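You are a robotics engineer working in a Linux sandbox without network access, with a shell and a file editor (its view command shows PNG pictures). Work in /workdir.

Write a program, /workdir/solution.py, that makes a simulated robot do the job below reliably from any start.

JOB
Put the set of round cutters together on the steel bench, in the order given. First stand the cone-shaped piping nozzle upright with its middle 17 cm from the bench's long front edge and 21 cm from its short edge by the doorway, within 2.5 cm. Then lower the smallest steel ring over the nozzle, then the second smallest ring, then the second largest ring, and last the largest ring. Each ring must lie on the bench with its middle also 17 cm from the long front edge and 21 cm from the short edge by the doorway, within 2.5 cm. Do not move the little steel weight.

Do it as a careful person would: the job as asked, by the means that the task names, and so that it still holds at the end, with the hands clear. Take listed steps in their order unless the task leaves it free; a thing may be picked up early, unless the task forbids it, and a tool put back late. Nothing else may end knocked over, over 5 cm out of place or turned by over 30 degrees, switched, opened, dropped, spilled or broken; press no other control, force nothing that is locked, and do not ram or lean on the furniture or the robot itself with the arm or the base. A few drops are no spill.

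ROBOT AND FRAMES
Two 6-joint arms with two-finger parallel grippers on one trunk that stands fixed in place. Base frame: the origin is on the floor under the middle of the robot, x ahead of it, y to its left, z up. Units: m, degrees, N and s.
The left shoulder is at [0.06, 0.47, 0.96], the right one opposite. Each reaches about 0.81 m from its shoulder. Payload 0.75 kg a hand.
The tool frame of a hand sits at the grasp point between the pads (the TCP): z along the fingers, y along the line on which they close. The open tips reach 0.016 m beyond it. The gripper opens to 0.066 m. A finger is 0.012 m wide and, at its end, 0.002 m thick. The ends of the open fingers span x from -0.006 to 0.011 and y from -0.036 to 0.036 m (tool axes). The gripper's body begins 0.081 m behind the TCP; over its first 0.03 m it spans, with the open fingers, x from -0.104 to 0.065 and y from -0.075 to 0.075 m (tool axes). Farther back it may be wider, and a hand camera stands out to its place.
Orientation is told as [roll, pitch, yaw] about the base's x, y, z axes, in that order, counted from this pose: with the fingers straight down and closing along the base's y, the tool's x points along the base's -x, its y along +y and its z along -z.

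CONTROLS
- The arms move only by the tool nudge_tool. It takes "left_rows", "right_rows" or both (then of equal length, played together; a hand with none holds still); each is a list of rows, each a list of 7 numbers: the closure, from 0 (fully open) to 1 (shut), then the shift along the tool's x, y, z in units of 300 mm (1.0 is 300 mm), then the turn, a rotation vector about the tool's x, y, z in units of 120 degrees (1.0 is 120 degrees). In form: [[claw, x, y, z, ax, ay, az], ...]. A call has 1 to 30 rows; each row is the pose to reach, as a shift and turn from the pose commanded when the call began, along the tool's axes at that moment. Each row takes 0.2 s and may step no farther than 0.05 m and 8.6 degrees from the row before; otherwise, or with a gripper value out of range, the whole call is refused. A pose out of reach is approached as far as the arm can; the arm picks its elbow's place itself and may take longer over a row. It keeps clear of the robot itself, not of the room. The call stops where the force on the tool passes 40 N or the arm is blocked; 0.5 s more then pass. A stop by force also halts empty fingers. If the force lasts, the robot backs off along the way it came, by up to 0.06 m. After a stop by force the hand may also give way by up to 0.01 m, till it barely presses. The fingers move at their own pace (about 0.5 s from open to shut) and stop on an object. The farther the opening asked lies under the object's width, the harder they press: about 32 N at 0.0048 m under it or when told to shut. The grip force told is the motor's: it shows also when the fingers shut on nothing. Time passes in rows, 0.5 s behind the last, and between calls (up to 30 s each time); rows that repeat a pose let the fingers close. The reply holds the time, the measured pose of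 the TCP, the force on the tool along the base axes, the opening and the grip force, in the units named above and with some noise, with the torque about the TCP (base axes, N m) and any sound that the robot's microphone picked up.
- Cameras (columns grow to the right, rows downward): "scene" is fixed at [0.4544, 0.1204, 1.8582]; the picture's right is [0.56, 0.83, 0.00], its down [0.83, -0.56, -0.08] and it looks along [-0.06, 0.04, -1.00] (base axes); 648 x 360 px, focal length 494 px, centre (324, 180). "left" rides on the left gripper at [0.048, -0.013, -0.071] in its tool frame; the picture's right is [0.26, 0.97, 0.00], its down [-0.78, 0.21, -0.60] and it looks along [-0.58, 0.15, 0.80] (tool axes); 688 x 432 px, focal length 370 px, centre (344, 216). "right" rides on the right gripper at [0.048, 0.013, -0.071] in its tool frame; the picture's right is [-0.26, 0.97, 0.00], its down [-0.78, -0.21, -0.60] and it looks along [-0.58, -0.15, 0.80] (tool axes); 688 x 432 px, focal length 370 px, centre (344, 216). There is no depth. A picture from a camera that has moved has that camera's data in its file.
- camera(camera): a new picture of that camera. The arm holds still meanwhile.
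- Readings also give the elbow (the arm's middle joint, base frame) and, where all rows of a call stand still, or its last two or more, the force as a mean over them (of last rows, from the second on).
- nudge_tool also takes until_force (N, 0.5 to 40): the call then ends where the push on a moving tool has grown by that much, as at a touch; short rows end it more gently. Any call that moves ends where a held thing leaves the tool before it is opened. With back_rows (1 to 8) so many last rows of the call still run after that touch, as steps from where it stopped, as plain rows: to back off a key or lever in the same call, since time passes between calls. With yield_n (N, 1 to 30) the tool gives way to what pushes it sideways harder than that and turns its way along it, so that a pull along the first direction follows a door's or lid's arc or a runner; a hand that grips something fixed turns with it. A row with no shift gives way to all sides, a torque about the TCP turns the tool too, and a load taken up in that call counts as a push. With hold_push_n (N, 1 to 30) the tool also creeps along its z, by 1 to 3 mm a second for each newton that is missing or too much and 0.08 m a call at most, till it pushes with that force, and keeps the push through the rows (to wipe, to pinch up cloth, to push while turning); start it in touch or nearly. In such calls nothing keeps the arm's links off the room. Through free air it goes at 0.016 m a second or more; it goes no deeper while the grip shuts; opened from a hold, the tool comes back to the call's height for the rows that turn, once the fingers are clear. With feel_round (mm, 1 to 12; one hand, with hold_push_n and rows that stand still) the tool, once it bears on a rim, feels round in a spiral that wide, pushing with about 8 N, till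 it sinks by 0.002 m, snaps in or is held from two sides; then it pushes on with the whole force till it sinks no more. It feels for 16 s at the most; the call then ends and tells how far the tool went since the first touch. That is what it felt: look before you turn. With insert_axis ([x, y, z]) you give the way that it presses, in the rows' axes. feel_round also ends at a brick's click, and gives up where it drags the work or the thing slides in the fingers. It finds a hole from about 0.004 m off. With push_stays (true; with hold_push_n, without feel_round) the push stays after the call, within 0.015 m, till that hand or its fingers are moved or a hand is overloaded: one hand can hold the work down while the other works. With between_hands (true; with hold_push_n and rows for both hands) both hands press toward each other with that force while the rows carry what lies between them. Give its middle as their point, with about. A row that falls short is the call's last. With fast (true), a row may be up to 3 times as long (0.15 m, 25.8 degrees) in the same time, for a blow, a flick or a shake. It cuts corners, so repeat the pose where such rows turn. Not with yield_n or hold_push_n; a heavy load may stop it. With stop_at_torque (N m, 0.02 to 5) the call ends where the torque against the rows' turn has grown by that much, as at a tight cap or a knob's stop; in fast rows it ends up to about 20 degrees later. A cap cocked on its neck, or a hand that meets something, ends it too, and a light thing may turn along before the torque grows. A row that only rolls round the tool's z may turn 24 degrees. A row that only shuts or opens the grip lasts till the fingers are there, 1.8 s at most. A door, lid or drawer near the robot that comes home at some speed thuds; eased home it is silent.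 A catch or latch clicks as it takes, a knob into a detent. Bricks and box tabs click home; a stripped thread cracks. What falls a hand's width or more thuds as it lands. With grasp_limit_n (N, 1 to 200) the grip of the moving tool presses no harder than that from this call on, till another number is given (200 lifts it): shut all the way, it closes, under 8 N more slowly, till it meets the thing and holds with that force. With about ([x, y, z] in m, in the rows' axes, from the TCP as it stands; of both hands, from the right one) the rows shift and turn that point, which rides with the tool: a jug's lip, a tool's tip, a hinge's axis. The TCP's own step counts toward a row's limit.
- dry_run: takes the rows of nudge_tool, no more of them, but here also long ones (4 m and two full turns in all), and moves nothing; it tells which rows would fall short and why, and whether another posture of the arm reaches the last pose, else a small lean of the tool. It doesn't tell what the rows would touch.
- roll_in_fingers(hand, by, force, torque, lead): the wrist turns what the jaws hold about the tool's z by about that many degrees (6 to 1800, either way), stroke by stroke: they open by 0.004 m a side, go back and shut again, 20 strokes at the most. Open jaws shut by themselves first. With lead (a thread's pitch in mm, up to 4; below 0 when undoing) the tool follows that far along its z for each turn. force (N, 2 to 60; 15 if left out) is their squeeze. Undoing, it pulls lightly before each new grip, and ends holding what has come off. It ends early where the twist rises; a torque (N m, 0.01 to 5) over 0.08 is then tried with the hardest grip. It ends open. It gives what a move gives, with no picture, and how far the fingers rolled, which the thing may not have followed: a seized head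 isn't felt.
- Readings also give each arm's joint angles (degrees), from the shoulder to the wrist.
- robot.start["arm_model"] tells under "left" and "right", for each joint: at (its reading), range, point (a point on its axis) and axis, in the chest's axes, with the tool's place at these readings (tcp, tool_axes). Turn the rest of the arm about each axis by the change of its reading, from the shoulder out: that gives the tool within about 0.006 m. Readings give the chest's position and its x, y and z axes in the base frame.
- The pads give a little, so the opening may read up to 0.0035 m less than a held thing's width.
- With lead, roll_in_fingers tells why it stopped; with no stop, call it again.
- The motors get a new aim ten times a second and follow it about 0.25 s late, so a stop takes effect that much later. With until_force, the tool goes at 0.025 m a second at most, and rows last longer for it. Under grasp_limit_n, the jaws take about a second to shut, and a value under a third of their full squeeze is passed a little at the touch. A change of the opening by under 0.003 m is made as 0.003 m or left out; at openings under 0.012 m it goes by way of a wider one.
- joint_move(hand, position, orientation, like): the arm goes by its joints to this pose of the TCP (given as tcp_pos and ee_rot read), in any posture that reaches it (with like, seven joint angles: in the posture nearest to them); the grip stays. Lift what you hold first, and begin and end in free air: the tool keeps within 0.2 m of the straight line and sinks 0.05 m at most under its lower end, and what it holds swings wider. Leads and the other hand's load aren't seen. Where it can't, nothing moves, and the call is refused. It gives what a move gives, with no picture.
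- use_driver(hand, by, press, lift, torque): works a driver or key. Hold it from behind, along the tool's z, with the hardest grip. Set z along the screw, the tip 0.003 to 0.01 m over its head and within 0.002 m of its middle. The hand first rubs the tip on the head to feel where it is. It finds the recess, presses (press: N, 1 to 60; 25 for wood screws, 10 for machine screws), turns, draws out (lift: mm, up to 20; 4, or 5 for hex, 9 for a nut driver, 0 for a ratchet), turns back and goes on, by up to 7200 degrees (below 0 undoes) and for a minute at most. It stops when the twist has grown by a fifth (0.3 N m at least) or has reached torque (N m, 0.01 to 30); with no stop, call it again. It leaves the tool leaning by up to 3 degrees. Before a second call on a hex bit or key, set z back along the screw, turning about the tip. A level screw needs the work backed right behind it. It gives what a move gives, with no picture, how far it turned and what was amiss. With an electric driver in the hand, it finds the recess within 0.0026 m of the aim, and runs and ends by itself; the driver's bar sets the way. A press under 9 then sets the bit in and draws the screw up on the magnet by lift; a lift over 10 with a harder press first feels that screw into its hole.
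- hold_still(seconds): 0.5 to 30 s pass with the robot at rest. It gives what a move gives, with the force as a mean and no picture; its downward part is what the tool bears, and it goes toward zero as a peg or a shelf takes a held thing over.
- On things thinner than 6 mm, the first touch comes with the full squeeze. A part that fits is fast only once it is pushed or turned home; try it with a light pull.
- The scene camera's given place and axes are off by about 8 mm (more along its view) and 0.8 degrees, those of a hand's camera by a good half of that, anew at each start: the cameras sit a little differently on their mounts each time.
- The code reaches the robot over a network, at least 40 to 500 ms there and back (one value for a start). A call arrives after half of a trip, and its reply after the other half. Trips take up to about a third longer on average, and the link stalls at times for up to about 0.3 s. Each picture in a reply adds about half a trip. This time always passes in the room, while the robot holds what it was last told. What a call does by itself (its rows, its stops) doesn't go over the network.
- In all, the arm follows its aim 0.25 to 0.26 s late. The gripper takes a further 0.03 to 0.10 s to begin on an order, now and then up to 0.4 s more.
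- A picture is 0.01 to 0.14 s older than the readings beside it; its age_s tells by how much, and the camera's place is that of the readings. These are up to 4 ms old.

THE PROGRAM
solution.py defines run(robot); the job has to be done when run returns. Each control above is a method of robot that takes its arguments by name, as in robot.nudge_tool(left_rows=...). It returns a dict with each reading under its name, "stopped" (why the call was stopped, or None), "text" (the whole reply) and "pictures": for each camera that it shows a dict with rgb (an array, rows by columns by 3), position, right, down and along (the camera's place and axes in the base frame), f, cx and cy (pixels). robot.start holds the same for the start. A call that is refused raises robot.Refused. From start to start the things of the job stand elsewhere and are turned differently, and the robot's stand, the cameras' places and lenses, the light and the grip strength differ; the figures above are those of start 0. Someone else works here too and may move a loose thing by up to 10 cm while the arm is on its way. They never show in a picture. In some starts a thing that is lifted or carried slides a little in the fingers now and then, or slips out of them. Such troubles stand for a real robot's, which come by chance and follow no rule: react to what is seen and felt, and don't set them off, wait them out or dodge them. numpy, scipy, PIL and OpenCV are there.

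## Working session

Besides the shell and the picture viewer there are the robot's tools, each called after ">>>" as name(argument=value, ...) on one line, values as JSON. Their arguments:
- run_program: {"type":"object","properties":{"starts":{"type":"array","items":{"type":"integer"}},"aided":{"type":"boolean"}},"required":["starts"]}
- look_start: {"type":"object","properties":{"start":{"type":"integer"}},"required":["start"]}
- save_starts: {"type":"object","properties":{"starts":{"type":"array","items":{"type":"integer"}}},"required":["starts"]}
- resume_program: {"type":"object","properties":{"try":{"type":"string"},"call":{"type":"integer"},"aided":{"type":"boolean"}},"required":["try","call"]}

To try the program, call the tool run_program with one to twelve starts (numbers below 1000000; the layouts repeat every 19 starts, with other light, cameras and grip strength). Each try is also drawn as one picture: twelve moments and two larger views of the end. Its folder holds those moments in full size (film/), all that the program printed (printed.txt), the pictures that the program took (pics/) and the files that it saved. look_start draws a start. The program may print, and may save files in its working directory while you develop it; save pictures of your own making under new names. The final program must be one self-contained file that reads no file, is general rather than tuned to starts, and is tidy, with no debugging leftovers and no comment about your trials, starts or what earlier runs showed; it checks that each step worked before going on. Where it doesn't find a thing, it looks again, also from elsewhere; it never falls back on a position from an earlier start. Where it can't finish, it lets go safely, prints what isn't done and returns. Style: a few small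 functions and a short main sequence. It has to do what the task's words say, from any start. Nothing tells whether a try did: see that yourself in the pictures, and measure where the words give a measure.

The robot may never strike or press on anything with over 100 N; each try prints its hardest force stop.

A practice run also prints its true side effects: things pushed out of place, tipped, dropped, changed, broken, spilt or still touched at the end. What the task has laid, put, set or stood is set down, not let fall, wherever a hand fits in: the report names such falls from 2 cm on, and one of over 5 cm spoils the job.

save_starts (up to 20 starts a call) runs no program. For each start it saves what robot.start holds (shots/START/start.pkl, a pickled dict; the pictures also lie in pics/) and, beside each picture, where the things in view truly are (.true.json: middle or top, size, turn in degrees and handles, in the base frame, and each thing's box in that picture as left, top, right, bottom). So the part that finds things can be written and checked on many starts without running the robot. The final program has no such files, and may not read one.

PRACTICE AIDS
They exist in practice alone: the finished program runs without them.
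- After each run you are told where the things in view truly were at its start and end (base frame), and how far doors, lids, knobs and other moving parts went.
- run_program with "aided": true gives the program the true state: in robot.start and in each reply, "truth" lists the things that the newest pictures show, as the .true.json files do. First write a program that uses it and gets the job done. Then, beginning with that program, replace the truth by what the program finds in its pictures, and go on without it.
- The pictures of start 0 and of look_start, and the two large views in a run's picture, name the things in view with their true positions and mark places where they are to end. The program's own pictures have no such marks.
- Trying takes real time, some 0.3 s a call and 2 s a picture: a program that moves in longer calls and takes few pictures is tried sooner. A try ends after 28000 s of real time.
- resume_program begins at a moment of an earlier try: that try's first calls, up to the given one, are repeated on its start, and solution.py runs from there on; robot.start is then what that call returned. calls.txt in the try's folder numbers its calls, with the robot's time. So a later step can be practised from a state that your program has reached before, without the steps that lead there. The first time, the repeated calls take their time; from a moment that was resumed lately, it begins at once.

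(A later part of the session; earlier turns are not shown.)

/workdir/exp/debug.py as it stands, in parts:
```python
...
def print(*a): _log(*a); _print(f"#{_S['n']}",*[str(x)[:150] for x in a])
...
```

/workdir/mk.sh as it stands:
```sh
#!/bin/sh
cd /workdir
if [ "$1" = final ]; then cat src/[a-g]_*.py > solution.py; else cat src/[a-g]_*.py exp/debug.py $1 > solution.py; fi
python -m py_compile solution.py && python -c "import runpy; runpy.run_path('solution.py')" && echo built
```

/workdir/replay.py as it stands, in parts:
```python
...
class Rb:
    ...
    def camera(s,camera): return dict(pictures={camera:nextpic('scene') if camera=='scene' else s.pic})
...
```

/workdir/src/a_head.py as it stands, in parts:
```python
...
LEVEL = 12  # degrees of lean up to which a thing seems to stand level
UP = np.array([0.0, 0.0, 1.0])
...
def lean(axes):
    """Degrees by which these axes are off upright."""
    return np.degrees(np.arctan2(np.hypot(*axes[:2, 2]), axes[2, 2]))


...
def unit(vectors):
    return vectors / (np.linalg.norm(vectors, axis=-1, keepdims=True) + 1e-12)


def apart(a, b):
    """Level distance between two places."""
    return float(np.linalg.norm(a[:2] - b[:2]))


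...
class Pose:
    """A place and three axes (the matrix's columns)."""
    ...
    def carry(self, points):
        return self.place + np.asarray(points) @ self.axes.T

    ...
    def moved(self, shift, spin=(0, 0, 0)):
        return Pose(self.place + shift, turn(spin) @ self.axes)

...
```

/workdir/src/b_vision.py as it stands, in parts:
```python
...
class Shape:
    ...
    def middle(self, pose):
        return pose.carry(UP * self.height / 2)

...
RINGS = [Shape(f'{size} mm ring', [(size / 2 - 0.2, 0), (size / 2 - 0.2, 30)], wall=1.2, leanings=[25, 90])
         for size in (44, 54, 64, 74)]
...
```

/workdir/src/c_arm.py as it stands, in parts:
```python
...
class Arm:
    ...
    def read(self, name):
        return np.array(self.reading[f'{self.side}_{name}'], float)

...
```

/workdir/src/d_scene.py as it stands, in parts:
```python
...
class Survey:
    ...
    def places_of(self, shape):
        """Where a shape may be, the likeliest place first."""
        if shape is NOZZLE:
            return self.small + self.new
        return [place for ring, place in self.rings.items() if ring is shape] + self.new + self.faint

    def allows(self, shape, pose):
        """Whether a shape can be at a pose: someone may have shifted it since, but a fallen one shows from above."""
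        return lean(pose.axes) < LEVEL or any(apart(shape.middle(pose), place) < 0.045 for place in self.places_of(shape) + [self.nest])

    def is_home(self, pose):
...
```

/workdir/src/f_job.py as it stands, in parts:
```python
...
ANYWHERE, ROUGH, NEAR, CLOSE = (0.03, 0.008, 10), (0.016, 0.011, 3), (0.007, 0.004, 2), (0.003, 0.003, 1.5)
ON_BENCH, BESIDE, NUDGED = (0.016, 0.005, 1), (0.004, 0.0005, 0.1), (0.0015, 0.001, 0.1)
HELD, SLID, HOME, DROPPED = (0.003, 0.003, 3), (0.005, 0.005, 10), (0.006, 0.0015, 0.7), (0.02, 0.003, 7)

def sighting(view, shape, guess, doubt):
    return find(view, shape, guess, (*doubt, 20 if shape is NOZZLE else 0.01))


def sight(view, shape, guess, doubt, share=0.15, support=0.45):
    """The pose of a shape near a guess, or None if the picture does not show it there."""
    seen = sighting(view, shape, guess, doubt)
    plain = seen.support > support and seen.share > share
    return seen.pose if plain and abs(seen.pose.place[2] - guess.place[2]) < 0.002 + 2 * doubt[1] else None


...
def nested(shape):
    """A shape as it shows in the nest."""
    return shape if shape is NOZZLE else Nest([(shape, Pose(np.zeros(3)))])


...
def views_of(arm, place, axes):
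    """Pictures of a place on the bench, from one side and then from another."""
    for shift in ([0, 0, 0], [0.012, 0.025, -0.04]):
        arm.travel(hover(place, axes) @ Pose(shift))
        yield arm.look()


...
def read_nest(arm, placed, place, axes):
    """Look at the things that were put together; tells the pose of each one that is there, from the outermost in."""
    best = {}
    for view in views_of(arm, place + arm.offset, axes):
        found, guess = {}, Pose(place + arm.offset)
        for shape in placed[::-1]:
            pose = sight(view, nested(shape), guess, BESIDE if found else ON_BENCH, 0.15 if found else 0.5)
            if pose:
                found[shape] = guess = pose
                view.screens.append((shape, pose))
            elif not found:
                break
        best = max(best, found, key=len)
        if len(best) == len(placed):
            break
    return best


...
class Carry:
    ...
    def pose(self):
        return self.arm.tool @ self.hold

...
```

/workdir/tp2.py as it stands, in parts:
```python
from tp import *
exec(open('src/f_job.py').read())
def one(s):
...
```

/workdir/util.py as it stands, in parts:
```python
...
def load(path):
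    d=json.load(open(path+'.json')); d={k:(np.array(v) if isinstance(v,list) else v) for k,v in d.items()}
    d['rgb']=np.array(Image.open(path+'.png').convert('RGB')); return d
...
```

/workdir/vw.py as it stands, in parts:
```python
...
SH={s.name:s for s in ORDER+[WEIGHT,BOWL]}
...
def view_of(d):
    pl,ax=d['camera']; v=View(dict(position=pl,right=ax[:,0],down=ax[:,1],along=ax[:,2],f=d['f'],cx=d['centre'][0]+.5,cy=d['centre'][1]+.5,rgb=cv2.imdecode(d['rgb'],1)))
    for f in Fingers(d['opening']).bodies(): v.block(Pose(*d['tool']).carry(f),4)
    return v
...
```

```bash
cd /workdir; export OMP_NUM_THREADS=1 OPENBLAS_NUM_THREADS=1; cat > tnest2.py <<'E'
import sys,pickle
sys.argv=['x']
from vw import *
rows=pickle.load(open('/tmp/nest_rows.pkl','rb'))
cache={}
out=[]
for f,i,name,g,sup,ang in rows:
    if name=='nozzle': continue
    if f not in cache: cache={f:pickle.load(open(f,'rb'))}
    d=cache[f][i]; fit=[x for x in d['fits'] if x['by']=='read_nest'][0]
    v=view_of(d); guess=Pose(*fit['guess']); s=nested(SH[name])
    res=[]
    for doubt in ((0.016,0.005,1),(0.016,0.003,1),(0.016,0.002,1)):
        seen=sighting(v,s,guess,doubt); res.append(((seen.pose.place-guess.place)*1000,seen.support,seen.score))
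    # second guess: nearer
    seen=sighting(v,s,guess,(0.016,0.005,1))
    p=seen.pose; top=p.carry(UP*0.03)
    near=p.moved(0.08*(v.camera.place-top))
    s2=sighting(v,s,near,(0.003,0.004,1)); res.append(((s2.pose.place-guess.place)*1000,s2.support,s2.score))
    out.append((f,i,name,ang,res))
    z=[r[0][2] for r in res[:3]]
    if abs(z[0])>3.5 or np.ptp(z)>1.5 or np.linalg.norm(res[0][0]-res[2][0])>2:
        print(f.split('/')[1],i,name,round(ang),' | '.join(f'{r[0].round(1)} {r[1]:.2f}' for r in res),flush=True)
pickle.dump(out,open('/tmp/nest_out.pkl','wb'))
E
time python tnest2.py
```

```text
020_start1 36 64 mm ring 12 [ 3.3  5.5 -4.1] 0.79 | [ 2.9  7.4 -7.8] 0.78 | [ 3.2  5.3 -3.6] 0.79 | [ 4.4  5.4 -1.5] 0.79
020_start1 43 74 mm ring 12 [  0.6   3.1 -18.1] 0.90 | [ 0.   2.6 -5.6] 0.76 | [-0.2  2.1 -5. ] 0.75 | [  0.7   3.2 -18.1] 0.90
020_start3 28 54 mm ring 5 [ 3.1 -4.6 -2.2] 0.86 | [ 2.5 -4.2  1.6] 0.87 | [ 3.1 -4.6 -1.8] 0.85 | [ 2.7 -4.2  2.1] 0.86
020_start7 34 64 mm ring 11 [ 0.9  3.6 -1.9] 0.78 | [0.2 3.5 0.8] 0.78 | [0.2 3.5 0.8] 0.78 | [0.3 3.6 1. ] 0.79
021_start13 22 54 mm ring 14 [ 0.8  1.4 -4.9] 0.78 | [ 0.4  1.7 -3.8] 0.82 | [ 0.3  1.7 -3.5] 0.80 | [ 0.4  1.2 -0.1] 0.83
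021_start13 30 64 mm ring 15 [-1.7  1.8 -4.8] 0.83 | [-1.7  1.8 -4.6] 0.83 | [-1.6  1.6 -4.4] 0.84 | [-1.8  1.8 -4.7] 0.83
021_start15 35 64 mm ring 4 [ 0.9  0.5 -4.2] 0.83 | [ 0.9  1.1 -1.7] 0.88 | [ 0.8  1.1 -1.5] 0.89 | [ 0.8  1.2 -1.4] 0.88
021_start18 28 64 mm ring 6 [ 1.8  1.7 -4. ] 0.85 | [ 1.8  1.6 -3.9] 0.86 | [ 2.   1.7 -3.5] 0.85 | [1.7 2.4 1.9] 0.82
021_start8 22 54 mm ring 11 [ 0.3  0.4 -4.6] 0.82 | [ 0.5  0.5 -3.5] 0.81 | [ 0.6  0.5 -3. ] 0.81 | [0.3 2.5 0. ] 0.82
021_start8 30 64 mm ring 10 [ 0.8 -2.1 -5.5] 0.81 | [ 0.8 -2.1 -5.4] 0.81 | [ 0.9 -2.1 -5.1] 0.80 | [ 0.4 -1.4 -0.5] 0.85
021_start8 39 74 mm ring 11 [-2.3  2.   4.1] 0.85 | [-2.   1.2 -0.1] 0.86 | [-2.   1.3 -0.1] 0.87 | [-2.2  2.1  4.4] 0.87
026_start20 20 54 mm ring 7 [ 2.5  1.7 -3.6] 0.76 | [ 2.5  1.7 -3.5] 0.75 | [ 3.8  1.2 -0.1] 0.78 | [3.5 1.2 0.4] 0.77
026_start20 35 74 mm ring 12 [ 1.9 -0.3 -5.7] 0.80 | [ 1.6 -0.3 -4.6] 0.81 | [ 1.5 -0.1 -3.4] 0.80 | [ 2.5 -0.1 -0.8] 0.86
026_start21 21 54 mm ring 6 [2.9 2.2 3.8] 0.86 | [2.9 2.2 3.7] 0.86 | [2.8 2.2 3.5] 0.86 | [3.  2.2 4.1] 0.86
026_start21 29 64 mm ring 6 [ 4.2  0.1 -2.6] 0.86 | [ 3.7 -0.7  1.6] 0.85 | [ 3.1  0.4 -2.1] 0.80 | [ 3.8 -0.7  2. ] 0.86
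026_start25 25 54 mm ring 10 [ 0.7 -3.9 -5.2] 0.96 | [ 0.7 -3.9 -5. ] 0.96 | [ 0.7 -4.  -5. ] 0.96 | [ 0.7 -3.9 -5. ] 0.96
034_start22 30 64 mm ring 16 [-2.1 -4.4 -5.6] 0.82 | [-2.1 -4.4 -5.5] 0.81 | [-2.4 -4.5 -5. ] 0.78 | [-2.3 -4.5 -5.4] 0.81
034_start26 32 54 mm ring 12 [4.8 1.3 1.1] 0.81 | [ 4.9  1.7 -3.1] 0.82 | [ 4.9  1.6 -2.7] 0.82 | [4.9 1.3 1.7] 0.82
034_start26 40 64 mm ring 9 [ 5.5  0.9 -3.9] 0.87 | [ 5.5 -0.3  0.1] 0.87 | [ 5.5 -0.3  0.1] 0.87 | [ 5.5 -0.3  0.5] 0.87
034_start27 41 54 mm ring 11 [-0.8 -3.9 -8.4] 0.74 | [ 0.6  0.  -0.3] 0.74 | [ 0.7 -1.7 -1.7] 0.81 | [ 0.5 -1.7 -1.6] 0.81
034_start27 49 64 mm ring 11 [ 0.2 -1.5  0.9] 0.84 | [ 0.2 -1.5  0.9] 0.84 | [ 0.5 -2.4 -0.9] 0.83 | [ 0.2 -1.5  1.4] 0.82
034_start29 45 64 mm ring 6 [ 0.8  0.7 -5.2] 0.84 | [ 0.8  0.7 -5. ] 0.84 | [ 0.6  0.8 -4.7] 0.83 | [-0.7  1.9  0.3] 0.90
034_start29 61 74 mm ring 6 [-0.4 -0.5  4.4] 0.90 | [-0.4 -0.6  4.3] 0.91 | [ 0.4 -0.   2.1] 0.83 | [-0.5 -0.5  4.4] 0.90
035_start34 30 54 mm ring 7 [ 0.1  0.8 -2.4] 0.83 | [0.3 1.2 1.4] 0.85 | [0.3 1.2 1.4] 0.86 | [0.5 1.1 1.9] 0.83
035_start36 44 54 mm ring 10 [ 0.9 -0.7 -4.2] 0.92 | [ 0.9 -0.6 -4.1] 0.91 | [ 0.9 -0.5 -4. ] 0.90 | [ 0.9 -1.  -4.2] 0.93
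035_start36 52 64 mm ring 6 [ 0.4 -3.   0.6] 0.87 | [-0.3 -3.6 -1.7] 0.82 | [-0.2 -3.5 -1.5] 0.83 | [ 0.4 -3.   0.8] 0.86
038_start73 33 64 mm ring 6 [-1.7 -1.4 -4.6] 0.87 | [-1.6 -1.4 -4.6] 0.87 | [-1.5 -1.3 -4.2] 0.88 | [-1.8 -1.   0.8] 0.86
038_start82 28 54 mm ring 9 [ 2.1 -1.8 -4.2] 0.89 | [ 2.1 -1.7 -4.1] 0.89 | [ 2.1 -1.8 -3.9] 0.89 | [ 2.1 -1.7 -4. ] 0.89
rep_036_start62 40 64 mm ring 10 [ 5.2  2.4 -3.8] 0.80 | [ 5.2  2.4 -3.7] 0.80 | [ 5.2  2.4 -3.6] 0.80 | [ 4.3  2.5 -0.6] 0.88
rep_036_start63 16 44 mm ring 53 [ 9.6  4.8 -4.6] 0.67 | [ 4.3  1.6 -2.3] 0.67 | [ 3.5  1.2 -1.8] 0.67 | [ 2.7  0.6 -0.7] 0.64
rep_036_start69 31 64 mm ring 6 [-3.9  1.7 -6.1] 0.82 | [-3.   0.8 -2.8] 0.83 | [-2.2  1.2 -0.4] 0.84 | [-1.8  1.7  0.8] 0.86
rep_036_start69 38 74 mm ring 7 [ 3.4 -0.6  2.6] 0.84 | [ 4.3 -0.   5.4] 0.89 | [ 3.4 -0.7  2.5] 0.84 | [4.6 0.  5.8] 0.89
rep_037_start72 38 74 mm ring 3 [ -0.9  -1.5 -10. ] 0.79 | [-2.8  0.1 -1.1] 0.79 | [-3.4  0.5  1. ] 0.82 | [-2.8  0.1 -1. ] 0.79
rep_037_start74 28 64 mm ring 7 [-3.9 -4.2 -3.7] 0.79 | [-3.9 -4.2 -3.5] 0.79 | [-3.8 -4.1 -3.2] 0.78 | [-4.2 -3.6  0.9] 0.83
rep_037_start78 28 64 mm ring 6 [ 5.6  2.3 -2.5] 0.82 | [5.2 1.5 2.1] 0.85 | [5.2 1.5 2. ] 0.85 | [5.3 1.5 2.4] 0.85
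rep_037_start80 20 54 mm ring 8 [ 4.7  4.3 -2.7] 0.78 | [4.4 4.4 1.8] 0.79 | [4.3 4.6 1. ] 0.79 | [4.6 3.9 4. ] 0.79
rep_037_start80 28 64 mm ring 8 [5.9 0.6 1.3] 0.86 | [ 6.2  1.  -3. ] 0.85 | [ 6.1  1.1 -2.4] 0.86 | [6.1 0.6 1.9] 0.86
rep_042_start85 36 64 mm ring 14 [  7.3   6.  -11.9] 0.73 | [ 2.1  4.9 -2.1] 0.81 | [ 2.1  4.9 -2.1] 0.80 | [ 2.1  4.9 -2.1] 0.81
rep_042_start91 28 64 mm ring 3 [ -1.9  -1.4 -14. ] 0.83 | [-0.1  0.1 -5.8] 0.82 | [ 0.8  0.5 -4.2] 0.79 | [-0.3  0.1 -6.1] 0.83
rep_042_start92 35 74 mm ring 7 [ 3.3  0.2 -4.1] 0.83 | [ 3.4  0.1 -4. ] 0.84 | [ 3.5 -0.  -3.7] 0.83 | [2.8 0.6 1. ] 0.89
real	3m24.248s
user	3m13.120s
sys	0m4.404s
```

```bash
cd /workdir; export OMP_NUM_THREADS=1 OPENBLAS_NUM_THREADS=1; cat > tnest3.py <<'E'
import sys,pickle
sys.argv=['x']
from vw import *
rows=pickle.load(open('/tmp/nest_rows.pkl','rb'))
cache={}
out=[]
for f,i,name,g,sup,ang in rows:
    if f not in cache: cache={f:pickle.load(open(f,'rb'))}
    d=cache[f][i]; fit=[x for x in d['fits'] if x['by']=='read_nest'][0]
    if name=='nozzle': continue
    v=view_of(d); guess=Pose(*fit['guess']); s=nested(SH[name])
    first=sighting(v,s,guess,(0.016,0.003,1)); p=first.pose
    res=[first]
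    for step in (0,0.005,0.008):
        res.append(sighting(v,s,p.moved(step*unit(v.camera.place-p.place)),CLOSE))
    res=[((r.pose.place-guess.place)*1000,r.support,r.score) for r in res]
    out.append((f,i,name,ang,res))
    z=[r[0][2] for r in res]
    if abs(z[0])>3.5 or np.ptp(z)>1.5:
        print(f.split('/')[1],i,name,round(ang),' | '.join(f'{r[0].round(1)} {r[1]:.2f}' for r in res),flush=True)
pickle.dump(out,open('/tmp/nest_out3.pkl','wb'))
for label,pick in (('first',lambda r:r[0]),('5',lambda r:max(r[1],r[2],key=lambda x:x[2])),('8',lambda r:max(r[1],r[3],key=lambda x:x[2])),('5only',lambda r:r[2])):
    z=np.array([pick(o[4])[0][2] for o in out]); s=np.array([pick(o[4])[1] for o in out])
    print(label,np.percentile(z,[0,2,10,50,90,98,100]).round(1),z.std().round(2),s.mean().round(4))
E
time python tnest3.py
```

```text
020_start1 12 44 mm ring 12 [-0.3  1.3 -0.8] 0.73 | [-0.3  1.3 -0.9] 0.74 | [-0.1  1.1  0.1] 0.72 | [0.1 0.9 1. ] 0.71
020_start1 36 64 mm ring 12 [ 2.9  7.4 -7.8] 0.78 | [ 3.   7.8 -8.2] 0.78 | [ 3.1  7.7 -8. ] 0.78 | [ 2.6  6.6 -5.3] 0.78
020_start1 43 74 mm ring 12 [ 0.   2.6 -5.6] 0.76 | [-1.4  3.1 -8.3] 0.78 | [ 1.1  2.9 -3. ] 0.78 | [ 1.1  2.9 -2.8] 0.78
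020_start7 20 54 mm ring 3 [-1.8 -0.3 -0.7] 0.82 | [-1.8 -0.3 -0.7] 0.83 | [-2.  -0.3  0.8] 0.83 | [-2.  -0.3  1. ] 0.83
021_start13 22 54 mm ring 14 [ 0.4  1.7 -3.8] 0.82 | [ 0.7  1.4 -3.9] 0.82 | [ 0.6  1.3 -3.6] 0.82 | [ 0.6  1.3 -3.3] 0.81
021_start13 30 64 mm ring 15 [-1.7  1.8 -4.6] 0.83 | [-1.8  1.9 -5.1] 0.82 | [-1.8  1.8 -4.9] 0.83 | [-1.8  1.7 -4.7] 0.83
021_start18 28 64 mm ring 6 [ 1.8  1.6 -3.9] 0.86 | [ 1.9  1.5 -4. ] 0.86 | [ 2.1  1.5 -3.5] 0.86 | [1.7 2.3 1.9] 0.83
021_start8 22 54 mm ring 11 [ 0.5  0.5 -3.5] 0.81 | [ 0.   1.  -6.8] 0.85 | [ 0.   0.8 -5.7] 0.81 | [ 0.3  0.6 -3. ] 0.81
021_start8 30 64 mm ring 10 [ 0.8 -2.1 -5.4] 0.81 | [ 0.7 -1.9 -5.7] 0.81 | [ 0.7 -1.9 -5.4] 0.81 | [ 0.7 -1.9 -5.3] 0.80
021_start8 39 74 mm ring 11 [-2.   1.2 -0.1] 0.86 | [-2.8  1.2  2.4] 0.85 | [-1.9  0.9 -0. ] 0.86 | [-2.2  1.9  4.2] 0.86
026_start20 20 54 mm ring 7 [ 2.5  1.7 -3.5] 0.75 | [ 4.3  1.1 -5. ] 0.74 | [3.5 1.2 0.2] 0.76 | [3.5 1.1 0.5] 0.76
026_start20 35 74 mm ring 12 [ 1.6 -0.3 -4.6] 0.81 | [ 1.8 -0.3 -5.7] 0.81 | [ 1.6 -0.3 -5.3] 0.81 | [ 2.5 -0.1 -0.9] 0.86
026_start21 21 54 mm ring 6 [2.9 2.2 3.7] 0.86 | [2.7 2.2 3.7] 0.86 | [2.9 2.2 4. ] 0.86 | [3.  2.2 4.1] 0.86
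026_start25 25 54 mm ring 10 [ 0.7 -3.9 -5. ] 0.96 | [ 0.7 -3.8 -5.2] 0.96 | [ 0.7 -3.9 -5.1] 0.96 | [ 0.7 -3.9 -5. ] 0.96
034_start22 30 64 mm ring 16 [-2.1 -4.4 -5.5] 0.81 | [-2.4 -4.5 -5.8] 0.81 | [-2.4 -4.5 -5.5] 0.81 | [-2.4 -4.6 -5.4] 0.80
034_start26 32 54 mm ring 12 [ 4.9  1.7 -3.1] 0.82 | [ 5.   1.8 -3.4] 0.82 | [5.  1.4 1.2] 0.81 | [5.  1.3 1.5] 0.81
034_start27 41 54 mm ring 11 [ 0.6  0.  -0.3] 0.74 | [ 0.1 -1.2 -3.6] 0.77 | [ 0.6 -1.5 -1.4] 0.79 | [ 1.5 -0.7 -0.7] 0.80
034_start27 64 74 mm ring 4 [ 0.8 -1.7 -0.6] 0.87 | [ 0.9 -1.9 -0.6] 0.87 | [ 0.9 -1.9 -0.5] 0.87 | [ 0.5 -0.9  1.4] 0.87
034_start29 45 64 mm ring 6 [ 0.8  0.7 -5. ] 0.84 | [ 0.7  0.7 -5.3] 0.84 | [ 0.6  0.9 -5. ] 0.84 | [-0.6  1.9  0.2] 0.90
034_start29 61 74 mm ring 6 [-0.4 -0.6  4.3] 0.91 | [-0.5 -0.6  4.3] 0.91 | [-0.5 -0.6  4.4] 0.91 | [-0.6 -0.5  4.4] 0.91
035_start31 53 74 mm ring 8 [-1.4 -0.7 -2.2] 0.82 | [-1.6 -1.1 -2.1] 0.84 | [-1.5 -1.1 -2. ] 0.85 | [-1.1  0.4  0.8] 0.87
035_start34 38 64 mm ring 4 [-0.2  1.4 -1.5] 0.88 | [-0.7  2.2 -5.7] 0.85 | [-0.2  1.5 -1.4] 0.88 | [-0.1  1.5 -1.3] 0.88
035_start35 19 44 mm ring 7 [ 1.3 -0.2  0.2] 0.78 | [ 1.3 -0.1  0.3] 0.77 | [ 1.7 -0.1  1.6] 0.80 | [ 1.7 -0.1  1.9] 0.79
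035_start35 27 54 mm ring 5 [ 0.1  0.9 -2.7] 0.84 | [ 0.9  1.7 -0.8] 0.87 | [ 0.8  1.8 -0.3] 0.87 | [ 0.8  1.9 -0. ] 0.87
035_start36 44 54 mm ring 10 [ 0.9 -0.6 -4.1] 0.91 | [ 0.9 -1.1 -4.4] 0.93 | [ 0.9 -1.  -4.2] 0.93 | [ 0.8 -0.9 -4.1] 0.92
035_start36 52 64 mm ring 6 [-0.3 -3.6 -1.7] 0.82 | [-0.4 -3.6 -1.8] 0.83 | [ 0.3 -3.   0.7] 0.86 | [ 0.3 -3.   0.7] 0.86
038_start73 33 64 mm ring 6 [-1.6 -1.4 -4.6] 0.87 | [-1.5 -1.4 -4.6] 0.87 | [-1.2 -1.3 -4.2] 0.88 | [-1.6 -0.9  0.7] 0.86
038_start82 28 54 mm ring 9 [ 2.1 -1.7 -4.1] 0.89 | [ 2.1 -1.7 -4.2] 0.89 | [ 2.1 -1.7 -4.1] 0.89 | [ 2.1 -1.8 -3.9] 0.89
rep_036_start62 40 64 mm ring 10 [ 5.2  2.4 -3.7] 0.80 | [ 5.5  2.3 -3.8] 0.81 | [ 5.6  2.3 -3.6] 0.81 | [ 5.6  2.2 -3.4] 0.81
rep_036_start63 16 44 mm ring 53 [ 4.3  1.6 -2.3] 0.67 | [ 4.9  1.9 -2.5] 0.71 | [ 3.   0.8 -1. ] 0.66 | [ 0.5 -0.5  0.4] 0.66
rep_036_start64 12 44 mm ring 10 [ 1.2 -1.  -0.1] 0.77 | [ 1.2 -1.1 -0.1] 0.78 | [ 1.2 -1.1  0.2] 0.78 | [ 1.3 -1.5  1.6] 0.76
rep_036_start65 21 54 mm ring 11 [0.3 0.4 0.3] 0.81 | [-1.3  0.4 -1.2] 0.76 | [0.3 0.5 0.6] 0.82 | [0.4 0.4 1.5] 0.81
rep_036_start69 31 64 mm ring 6 [-3.   0.8 -2.8] 0.83 | [-3.2  0.8 -4. ] 0.81 | [-2.2  1.4 -0.4] 0.84 | [-1.5  1.6  0.9] 0.87
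rep_036_start69 38 74 mm ring 7 [ 4.3 -0.   5.4] 0.89 | [ 4.3 -0.1  5.5] 0.89 | [ 4.4 -0.1  5.7] 0.89 | [ 4.5 -0.   5.9] 0.89
rep_037_start72 38 74 mm ring 3 [-2.8  0.1 -1.1] 0.79 | [-2.9 -0.1 -1.2] 0.79 | [-3.4  0.6  1.2] 0.82 | [-3.4  0.6  1.3] 0.82
rep_037_start74 28 64 mm ring 7 [-3.9 -4.2 -3.5] 0.79 | [-3.6 -4.3 -3.6] 0.80 | [-3.4 -4.1 -3.2] 0.80 | [-4.3 -3.6  0.6] 0.84
rep_037_start76 23 54 mm ring 4 [-1.7  0.2  0.4] 0.84 | [-1.7  0.1  0.4] 0.84 | [-1.9  0.4  1.7] 0.83 | [-2.1  0.5  3. ] 0.83
rep_037_start78 20 54 mm ring 6 [2.6 1.3 0.2] 0.78 | [2.8 1.2 0.3] 0.79 | [2.1 1.2 4.2] 0.82 | [2.2 1.2 4.4] 0.82
rep_037_start80 20 54 mm ring 8 [4.4 4.4 1.8] 0.79 | [4.4 4.5 2.4] 0.79 | [4.6 4.1 3.8] 0.80 | [4.7 4.1 4.3] 0.79
rep_037_start80 28 64 mm ring 8 [ 6.2  1.  -3. ] 0.85 | [ 6.3  1.1 -3.3] 0.86 | [ 6.2  1.1 -2.8] 0.86 | [6.2 0.7 1.7] 0.87
rep_042_start91 28 64 mm ring 3 [-0.1  0.1 -5.8] 0.82 | [ -1.7  -1.2 -13.8] 0.84 | [ 0.9  0.4 -4.8] 0.81 | [ 0.9  0.5 -4.6] 0.81
rep_042_start92 20 54 mm ring 4 [ 1.2  0.1 -1.4] 0.86 | [ 2.  -0.1 -4.8] 0.83 | [ 1.   0.3 -0.3] 0.85 | [ 1.   0.4 -0. ] 0.85
rep_042_start92 35 74 mm ring 7 [ 3.4  0.1 -4. ] 0.84 | [ 3.6  0.  -3.9] 0.83 | [ 3.8  0.2 -3.5] 0.84 | [ 3.9  0.2 -3.3] 0.84
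first [-7.8 -5.3 -2.8 -0.3  1.5  3.1  5.4] 1.83 0.8332
5 [-13.8  -5.7  -2.5  -0.2   1.7   3.7   5.5] 2.14 0.8372
8 [-13.8  -5.7  -2.1  -0.2   1.7   3.7   5.5] 2.14 0.8377
5only [-8.  -5.2 -2.   0.1  1.9  3.8  5.7] 1.93 0.836
real	2m40.234s
user	2m26.593s
sys	0m4.634s
```

```bash
cd /workdir; python - <<'E'
import re
p='src/f_job.py'; s=open(p).read()
s=s.replace("""ON_BENCH, BESIDE, NUDGED = (0.016, 0.005, 1), (0.004, 0.0005, 0.1), (0.0015, 0.001, 0.1)
""","""ON_BENCH, FLAT, BESIDE, NUDGED = (0.016, 0.005, 1), (0.016, 0.003, 1), (0.004, 0.0005, 0.1), (0.0015, 0.001, 0.1)
""")
s=s.replace("""    best = {}
    for view in views_of(arm, place + arm.offset, axes):
        found, guess = {}, Pose(place + arm.offset)
        for shape in placed[::-1]:
            pose = sight(view, nested(shape), guess, BESIDE if found else ON_BENCH, 0.15 if found else 0.5)
""","""    best, doubts = {}, (FLAT if placed[-1] in RINGS else ON_BENCH, ON_BENCH)
    for view, doubt in zip(views_of(arm, place + arm.offset, axes), doubts):
        found, guess = {}, Pose(place + arm.offset)
        for shape in placed[::-1]:
            pose = sight(view, nested(shape), guess, BESIDE if found else doubt, 0.15 if found else 0.5)
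""")
open(p,'w').write(s)
p='src/d_scene.py'; s=open(p).read()
s=s.replace("""        return lean(pose.axes) < LEVEL or any(apart(shape.middle(pose), place) < 0.045 for place in self.places_of(shape) + [self.nest])
""","""        shown = any(apart(shape.middle(pose), place) < 0.045 for place in self.places_of(shape) + [self.nest])
        return shown or lean(pose.axes) < LEVEL
""")
open(p,'w').write(s)
E
diff -r src old/src11 | head -40; awk 'length>130{print FILENAME": "FNR": "length}' src/*.py; cat replay.py; cat exp/debug.py
```

```text
diff -r src/d_scene.py old/src11/d_scene.py
204,208d203
<     def allows(self, shape, pose):
<         """Whether a shape can be at a pose: someone may have shifted it since, but a fallen one shows from above."""
<         shown = any(apart(shape.middle(pose), place) < 0.045 for place in self.places_of(shape) + [self.nest])
<         return shown or lean(pose.axes) < LEVEL
< 
diff -r src/f_job.py old/src11/f_job.py
7c7
< ON_BENCH, FLAT, BESIDE, NUDGED = (0.016, 0.005, 1), (0.016, 0.003, 1), (0.004, 0.0005, 0.1), (0.0015, 0.001, 0.1)
---
> ON_BENCH, BESIDE, NUDGED = (0.016, 0.005, 1), (0.004, 0.0005, 0.1), (0.0015, 0.001, 0.1)
45c45
<     """Whether what was taken for a ring looks more like a larger one that lies farther off."""
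---
>     """Whether what was taken for a ring looks more like a larger one farther off, or is fallen and too hidden to tell."""
47c47
<     own, *larger = (sighting(view, other, pose.moved(ray * (other.radius / ring.radius - 1)), HELD).support
---
>     own, *larger = (sighting(view, other, pose.moved(ray * (other.radius / ring.radius - 1)), HELD)
49c49
<     return any(support > own + 0.035 for support in larger)
---
>     return any(seen.support > own.support + 0.035 for seen in larger) or (lean(pose.axes) > 50 and own.share < 0.8)
99,100c99,100
<     best, doubts = {}, (FLAT if placed[-1] in RINGS else ON_BENCH, ON_BENCH)
<     for view, doubt in zip(views_of(arm, place + arm.offset, axes), doubts):
---
>     best = {}
>     for view in views_of(arm, place + arm.offset, axes):
103c103
<             pose = sight(view, nested(shape), guess, BESIDE if found else doubt, 0.15 if found else 0.5)
---
>             pose = sight(view, nested(shape), guess, BESIDE if found else ON_BENCH, 0.15 if found else 0.5)
269c269
<         self.unused, self.last, self.misses, self.slack = set(self.arms), {}, [], 0.008
---
>         self.last, self.misses, self.slack = {}, [], 0.008
294,298c294,297
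<     def align(self, arm, offset):
src/e_plan.py: 117: 134
src/f_job.py: 251: 131
# usage: replay.py RUN [max pictures] [srcdir]: the program's decisions on the pictures of a recorded try
import sys,glob,os
from util import *
import util
RUN=sys.argv[1]; MAXP=int(sys.argv[2]) if len(sys.argv)>2 else 999; SRC=sys.argv[3] if len(sys.argv)>3 else 'src'
exec(''.join(open(f).read() for f in sorted(glob.glob(SRC+'/[a-f]_*.py'))))
ST=util.start(int(RUN.split('start')[1])); PICS=[f[:-4] for f in sorted(glob.glob(f'/workdir/runs/{RUN}/pics/*.png'))][3:][:MAXP]
def cam(p): return Pose(p['position'],Rotation.from_matrix(np.array([p[k] for k in('right','down','along')],float).T).as_matrix())
class End(Exception): pass
def put(arm,pose=None,opening=None):
    r=arm.reading=dict(arm.reading)
    if pose is not None:
        r[arm.side+'_tcp_pos']=pose.place; r[arm.side+'_ee_rot']=Rotation.from_matrix(pose.axes@TOOL_DOWN).as_euler('xyz',degrees=True); arm.aim=pose
    if opening is not None: r[arm.side+'_opening']=opening
def nextpic(name):
    if not PICS: raise End
    f=PICS.pop(0); print('  [',os.path.basename(f),']')
    if not f.endswith(name): print('DIVERGES: wanted',name); raise End
    return util.load(f)
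def _mv(self,*poses,**k): put(self,self.twisted(poses[-1],-1))
def _grip(self,opening,**k):
    s=sys._getframe(1).f_locals.get('shape'); put(self,opening=opening or (0.001 if is_wide(s) else 0.018 if s is NOZZLE else 2*s.radius-.002))
def _park(self):
    place=self.shoulder*[1,.96,1]+[.18,0,.13]; put(self,Pose(place,hand_axes(self.heading(place),0)))
_lk=Arm.look
def _look0(self):
    p=self.robot.pic=nextpic(self.side); t0=Pose(ST[self.side+'_tcp_pos'],Rotation.from_euler('xyz',ST[self.side+'_ee_rot'],degrees=True).as_matrix()@TOOL_DOWN)
    put(self,cam(p)@cam(ST['pictures'][self.side]).inverse()@t0); return _lk(self)
Arm.move,Arm.grip,Arm.park,Arm.look=_mv,_grip,_park,_look0
Carry.touch_down=lambda self:None
exec(open('/workdir/exp/debug.py').read())
class Rb:
    start=ST; pic=None
    class Refused(Exception): pass
    def camera(s,camera): return dict(pictures={camera:nextpic('scene') if camera=='scene' else s.pic})
out=f'/workdir/runs/rep_{RUN}'; os.makedirs(out,exist_ok=True); os.chdir(out)
_R=Rb()
_i=Arm.__init__
def _init(self,robot,side): _i(self,robot,side); self.robot=_R
Arm.__init__=_init
_print=lambda *a,**k: __builtins__.print(*a,**k) if k else None
try: run(_R)
except End: pass


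# ---- development only
import pickle, time, sys
np.set_printoptions(precision=1,suppress=True,linewidth=200)
_S=dict(joints=[],n=0,log=[],scene=[],t=time.time(),truth={},f=None)
_find,_send,_move,_look,_run,_survey,_plan=find,Arm.send,Arm.move,Arm.look,run,Job.survey,plan_move
_print=print
def _log(*a): _print(*a,file=_S['f'],flush=True)
def print(*a): _log(*a); _print(f"#{_S['n']}",*[str(x)[:150] for x in a])
def _nm(s): return getattr(s,'name',None) or 'Nest'+'+'.join(x.name[:2] for x,_ in getattr(s,'parts',[]))
def _by(k):
    f=sys._getframe(k)
    while f.f_code.co_name in('sight','sighting','<genexpr>','<listcomp>','settle','travel','views_of'): f=f.f_back
    return f.f_code.co_name
def _key(o): return 'r%d'%round(max(o['size'][:2])*1000) if o['name']=='pastry ring' else o['name']
def _err(a,pa,b,pb):
    T={_key(o):o for o in _S.get('last') or []}; A,B=T.get('r'+a.name[:2]),T.get('r'+b.name[:2])
    if not(A and B): return ''
    t=(np.array(A['centre'])-B['centre'])*1000
    return 'TRUE %s ERR %s tilt %.0f'%(t-[0,0,30],(a.middle(pa)-b.middle(pb))*1000-t,A['tilt'])
def find(view,shape,guess,doubt,tries=8):
    r=_find(view,shape,guess,doubt,tries)
    if hasattr(view,'n'):
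        g=guess.gap_to(r.pose); by=_by(2)
        if by[:4]!='seek' or r.score>.25: _log(f'   pic{view.n} {_nm(shape)} sup {r.support:.2f} share {r.share:.2f} d',g[:3]*1000,np.degrees(g[3:]),'lean %.0f'%lean(r.pose.axes),by)
        P=lambda p:(p.place,p.axes)
        _S['log'][view.n]['fits'].append(dict(shape=[(_nm(s),P(a)) for s,a in shape.parts] if isinstance(shape,Nest) else _nm(shape),guess=P(guess),doubt=doubt,pose=P(r.pose),support=r.support,share=r.share,score=r.score,screens=[(_nm(s),P(a)) for s,a in view.screens],by=by))
        if by=='follow_nest':
            h=view.screens[-1][1]; o=shape.parts[0][0] if isinstance(shape,Nest) else shape; _log('      foot',(h.place-r.pose.carry(UP*o.height))*1000,'askew %.1f'%lean(r.pose.axes.T@h.axes),_err(view.screens[-1][0],h,o,r.pose))
    return r
def _note(reading):
    for o in reading.get('truth') or []:
        _S['truth']['r%d'%round(max(o['size'][:2])*1000) if o['name']=='pastry ring' else o['name']]=o
def look(self):
    v=_look(self); v.n=len(_S['log'])
    _S['log'].append(dict(rgb=cv2.imencode('.jpg',v.rgb,[1,98])[1] if 0 else cv2.imencode('.png',v.rgb)[1],camera=(v.camera.place,v.camera.axes),f=v.focal,centre=v.centre,tool=(self.tool.place,self.tool.axes),opening=self.opening,side=self.side,fits=[],truth=_S.get('last'),call=_S['n']))
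    return v
def send(self,aims,**k):
    try: _send(self,aims,**k)
    except Trouble: _log('   STOP in',_by(3),self.reading['stopped'],self.read('wrist_force')); raise
    _note(self.reading)
def move(self,*poses,**k):
    q0=self.posture(self.told); o0=self.posture(self.aim)
    _move(self,*poses,**k); q=self.posture(self.told)
    _S['joints'].append(dict(side=self.side,q0=q0,o0=o0,q=q,o=self.posture(self.aim),w=self.posture(self.twisted(poses[-1],-1)),n=len(poses),by=sys._getframe(1).f_code.co_name,reach=apart(poses[-1].place,self.shoulder),claw=self.claw,F=self.read('wrist_force')))
    g=poses[-1].gap_to(self.tool); R=yawed(self.heading(poses[-1].place))
    _log(f" #{_S['n']} {self.side[0]} {_by(2)} z{(poses[-1].place[2]-BENCH_Z)*1000:.0f} err",g[:3]@R*1000,'%.1f'%np.degrees(np.linalg.norm(g[3:])),'F',(self.read('wrist_force')@R).round().astype(int),'o%.1f'%(self.opening*1000))
def _surv(self):
    s=_survey(self); _S['job']=self
    _log('SURVEY goal',s.goal[:2]*1000,'nest off',(s.nest-s.goal)[:2]*1000,{r.name[:2]:(p[:2]*1000).round().astype(int).tolist() for r,p in s.rings.items()},[(p[:2]*1000).round().astype(int).tolist() for p in s.small],'new',[(p[:2]*1000).round().astype(int).tolist() for p in s.new],'t',int(time.time()-_S['t']),'call',_S['n'])
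    return s
def plan_move(*a,**k):
    p=_plan(*a,**k)
    print('PLAN %s %s %+.0f/%d s%.1f%s'%(p.shape.name[:6],p.arm.side[0],p.tilt,p.side,p.strain,'' if p.nests else ' ASIDE')+(' lean %.0f>%.0f'%(lean(p.start.axes),lean(p.end.axes)) if lean(p.start.axes)>1 else ''))
    _log('   ',p.start.place*1000,p.end.place[:2]*1000,'offset',p.arm.offset*1000,'twist',np.degrees(p.arm.twist)); return p
_thread=Carry.thread
def thread(self,rim,found):
    r=_thread(self,rim,found); print('THREAD',self.shape.name[:2],r,(self.pose.place-rim.place)*1000); return r
Carry.thread=thread
Arm.send,Arm.move,Arm.look,Job.survey=send,move,look,_surv
def run(robot):
    _S['f']=open('log.txt','w'); robot0=robot
    class R:
        def __getattr__(self,k):
            a=getattr(robot0,k)
            if k not in('nudge_tool','camera','joint_move','hold_still'): return a
            def call(**kw):
                _S['n']+=1; r=a(**kw)
                if k=='camera':
                    _S['last']=r.get('truth'); _note(r)
                    if kw['camera']=='scene': _S['scene'].append(r['pictures']['scene'])
                if k=='joint_move': _log('   joint_move',kw['hand'],r['stopped'],r[kw['hand']+'_joint angles'])
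                return r
            return call
    try: _run(R())
    finally:
        pickle.dump(_S['log'],open('data.pkl','wb')); pickle.dump(_S['joints'],open('joints.pkl','wb'));  print('real',int(time.time()-_S['t']),'pics',len(_S['log']))
```

```bash
cd /workdir; export OMP_NUM_THREADS=1 OPENBLAS_NUM_THREADS=1; ls shots | tr '\n' ' '; (timeout 500 python replay.py 042_start90 16 > /tmp/r90.out 2>&1 &) ; timeout 500 python replay.py 042_start93 40 > /tmp/r93.out 2>&1; sleep 5; tail -3 /tmp/r90.out /tmp/r93.out; grep -E "PLAN|Trouble|DIVERG|SURVEY|offset" runs/rep_042_start90/log.txt | cut -c1-200; echo; grep -E "PLAN|Trouble|DIVERG|SURVEY" runs/rep_042_start93/log.txt | cut -c1-200
```

```text
0 1 10 11 12 13 14 15 16 17 18 19 2 20 21 22 23 24 25 26 27 28 29 3 30 31 32 33 34 35 36 37 38 39 4 40 41 42 43 44 45 46 47 48 49 5 50 51 52 53 54 55 56 57 58 59 6 60 61 62 63 64 65 66 67 68 69 7 70 71 72 73 74 75 76 77 78 79 8 80 82 83 84 85 86 87 88 89 9 90 91 92 93 94 SURVEY goal [501.  -36.3] nest off [0. 0.] {'64': [410, -118], '54': [428, -24], '74': [322, -76], '44': [650, -132]} [[680, 90], [736, -50]] new [] t 16 call 1
PLAN nozzle l +50/0 s5.4 ASIDE
    [680.  90. 900.] [566.  26.] offset [0. 0. 0.] twist [0. 0. 0.]

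SURVEY goal [527.5 125.1] nest off [0. 0.] {'54': [412, 130], '44': [640, 254], '64': [472, 54], '74': [382, 26]} [[510, 248], [658, 332]] new [] t 14 call 1
PLAN nozzle l +20/0 s0.4
Trouble: the nozzle is not where it seemed to be
DIVERGES: wanted scenetail: option used in invalid context -- 3
```

```bash
cd /workdir; sleep 20; cat runs/rep_042_start93/log.txt | cut -c1-200; echo ----; cat runs/042_start93/printed.txt | head -30; ls runs/042_start93/pics | grep png | head -20 | tr '\n' ' '; echo; cat runs/rep_042_start90/log.txt | cut -c1-200;  cat /tmp/r90.out | tail -n 5
```

```text
  [ 003_scene ]
SURVEY goal [527.5 125.1] nest off [0. 0.] {'54': [412, 130], '44': [640, 254], '64': [472, 54], '74': [382, 26]} [[510, 248], [658, 332]] new [] t 14 call 1
PLAN nozzle l +20/0 s0.4
    [510. 248. 900.] [527.5 125.1] offset [0. 0. 0.] twist [0. 0. 0.]
 #1 l inspect z89 err [0. 0. 0.] 0.0 F [ 0  1 -1] o66.0
  [ 006_left ]
   pic0 nozzle sup 0.44 share 1.00 d [44.9 26.1 10.9] [  1.2   2.7 -18.7] lean 3 inspect
   pic0 nozzle sup 0.61 share 1.00 d [69.3 21.4 13.3] [11.8  0.4  8. ] lean 106 seek
   pic0 nozzle sup 0.61 share 1.00 d [-0.4  0.   0.2] [ 0.7 -0.3 -0.2] lean 106 is_false_nozzle
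   pic0 weight sup 0.51 share 1.00 d [-5.  -0.9  3.4] [ 1.8 -0.3 -0. ] lean 2 is_false_nozzle
   pic0 44 mm ring sup 0.85 share 1.00 d [ 41.6   2.1 -26.5] [0.5 3.1 0. ] lean 3 is_false_nozzle
   pic0 54 mm ring sup 0.56 share 1.00 d [ 48.6  -3.5 -30.7] [-1.3  7.2 -0. ] lean 7 is_false_nozzle
   pic0 64 mm ring sup 0.43 share 0.79 d [ 43.1  15.  -25.3] [ 5.4  7.8 -0. ] lean 10 is_false_nozzle
   pic0 74 mm ring sup 0.42 share 0.68 d [ 37.3  21.3 -21. ] [ 5.7  9.3 -0. ] lean 11 is_false_nozzle
Trouble: the nozzle is not where it seemed to be
  [ 009_left ]
DIVERGES: wanted scene
real 24 pics 1
----
Trouble: the nozzle is no longer where it was
Trouble: the nozzle is no longer where it was
Trouble: the nozzle is not where it seemed to be
Trouble: the nozzle is no longer where it was
Trouble: the nozzle is no longer where it was
Trouble: the nozzle is not where it seemed to be
Trouble: the nozzle is not where it seemed to be
Trouble: the nozzle is out of reach
Trouble: the nozzle is out of reach
Trouble: the nozzle is not where it seemed to be
Trouble: the nozzle is not where it seemed to be
Trouble: the nozzle is not where it seemed to be
Trouble: the nozzle is no longer where it was
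Trouble: the nozzle is not where it seemed to be
Trouble: the nozzle is not where it seemed to be
Trouble: the nozzle is no longer where it was
Trouble: the nozzle is not where it seemed to be
Done.
000_left.png 000_right.png 000_scene.png 003_scene.png 006_left.png 009_left.png 014_left.png 021_scene.png 024_left.png 027_left.png 030_left.png 035_left.png 042_scene.png 045_left.png 047_left.png 050_scene.png 053_left.png 056_left.png 058_left.png 061_left.png 
  [ 003_scene ]
SURVEY goal [501.  -36.3] nest off [0. 0.] {'64': [410, -118], '54': [428, -24], '74': [322, -76], '44': [650, -132]} [[680, 90], [736, -50]] new [] t 16 call 1
PLAN nozzle l +50/0 s5.4 ASIDE
    [680.  90. 900.] [566.  26.] offset [0. 0. 0.] twist [0. 0. 0.]
 #1 l inspect z85 err [0. 0. 0.] 0.0 F [-1  1  0] o66.0
  [ 006_left ]
   pic0 nozzle sup 0.67 share 1.00 d [15.4 12.5 -4.8] [ 0.9  1.7 22. ] lean 2 inspect
   pic0 nozzle sup 0.68 share 1.00 d [-0.1  0.2 -0. ] [0.4 0.4 0.6] lean 2 is_false_nozzle
   pic0 weight sup 0.34 share 1.00 d [-0.   0.3 -0.5] [-0.1  0.3  0. ] lean 0 is_false_nozzle
   pic0 44 mm ring sup 0.44 share 1.00 d [-21.1 -39.5  43.2] [ 1.5 -0.7 -0. ] lean 2 is_false_nozzle
   pic0 54 mm ring sup 0.38 share 1.00 d [  4.8 -18.7  46.7] [ 1.2 -2.4  0. ] lean 3 is_false_nozzle
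   pic0 64 mm ring sup 0.38 share 1.00 d [  9.5 -16.5  46.6] [ 0.8 -1.5  0. ] lean 2 is_false_nozzle
   pic0 74 mm ring sup 0.42 share 1.00 d [ -2.5 -37.2  41.9] [ 1.9  0.7 -0. ] lean 2 is_false_nozzle
 #1 l take z56 err [0. 0. 0.] 0.0 F [-1  1  0] o42.0
 #1 l take z47 err [0. 0. 0.] 0.0 F [-1  1  0] o42.0
  [ 011_left ]
   pic1 nozzle sup 0.63 share 1.00 d [-3.2  0.5 -1. ] [ 0.6  0.2 -0.6] lean 1 <lambda>
   pic1 nozzle sup 0.61 share 1.00 d [ 4.1 -3.2 -5.4] [ 1.1  0.8 -1.2] lean 1 <lambda>
   pic1 nozzle sup 0.63 share 1.00 d [-3.2  0.5 -1. ] [ 0.6  0.2 -0.6] lean 1 sight_again
 #1 l take z26 err [0. 0. 0.] 0.0 F [-1  1  0] o42.0
 #1 l take z66 err [0. 0. 0.] 0.0 F [-1  1  0] o18.0
 #1 l set_down z67 err [0. 0. 0.] 0.0 F [-1  1  0] o18.0
  [ 017_left ]
   pic2 nozzle sup 0.76 share 0.89 d [-1.5  1.2  1.2] [-0.6 -1.1  0.6] lean 1 check
   pic2 nozzle sup 0.76 share 0.89 d [-1.5  1.2  1.3] [-0.6 -1.3  0.6] lean 1 check
 #1 l set_down z42 err [0. 0. 0.] 0.0 F [-1  1  0] o18.0
 #1 l let_go z74 err [0. 0. 0.] 0.0 F [-1  1  0] o42.0
  [ 030_scene ]
SURVEY goal [501.  -36.3] nest off [0. 0.] {'64': [410, -118], '74': [322, -76], '54': [428, -24], '44': [650, -132]} [[570, 24], [736, -50]] new [[568, 28]] t 32 call 2
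PLAN nozzle r +55/0 s7.6
    [570.  24. 900.] [501.  -36.3] offset [18.1 11.7 -1.4] twist [0. 0. 0.]
 #2 r inspect z84 err [0. 0. 0.] 0.0 F [0 0 0] o66.0
  [ 033_right ]
   pic3 nozzle sup 0.61 share 0.71 d [-18.4  16.9 -22.7] [-4.8 -2.7 27.3] lean 6 inspect
   pic3 nozzle sup 0.64 share 0.70 d [ 0.1  0.2 -0.3] [-0.7  0.3 -0.9] lean 6 is_false_nozzle
   pic3 weight sup 0.30 share 0.86 d [ 5.   7.4 10.9] [ 0.3 -0.   0. ] lean 0 is_false_nozzle
   pic3 44 mm ring sup 0.63 share 0.94 d [ 1.3 10.7 46.1] [-3.6 -2.2 -0. ] lean 4 is_false_nozzle
   pic3 54 mm ring sup 0.57 share 0.95 d [14.2 42.9 39. ] [-6.5  0.4 -0. ] lean 7 is_false_nozzle
   pic3 64 mm ring sup 0.52 share 0.84 d [ 0.8 30.6 42. ] [-6.7  2.3  0. ] lean 7 is_false_nozzle
   pic3 74 mm ring sup 0.52 share 0.81 d [-6.5 27.  42.2] [-7.9  0.5  0. ] lean 8 is_false_nozzle
Trouble: the cameras differ on the place of the nozzle; looking again
  [ 036_scene ]
SURVEY goal [501.  -36.3] nest off [0. 0.] {'64': [410, -118], '74': [322, -76], '54': [428, -24], '44': [650, -132]} [[570, 24], [736, -50]] new [[566, 26]] t 41 call 3
PLAN nozzle r +50/0 s6.1
    [570.  24. 900.] [501.  -36.3] offset [ -6.8  35.5 -18.6] twist [5.5 0.2 0. ]
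 #3 r inspect z66 err [0. 0. 0.] 0.0 F [0 0 0] o66.0
  [ 039_left ]
DIVERGES: wanted right
real 42 pics 4
```

```bash
cd /workdir; ./mk.sh
```

```text
built
```

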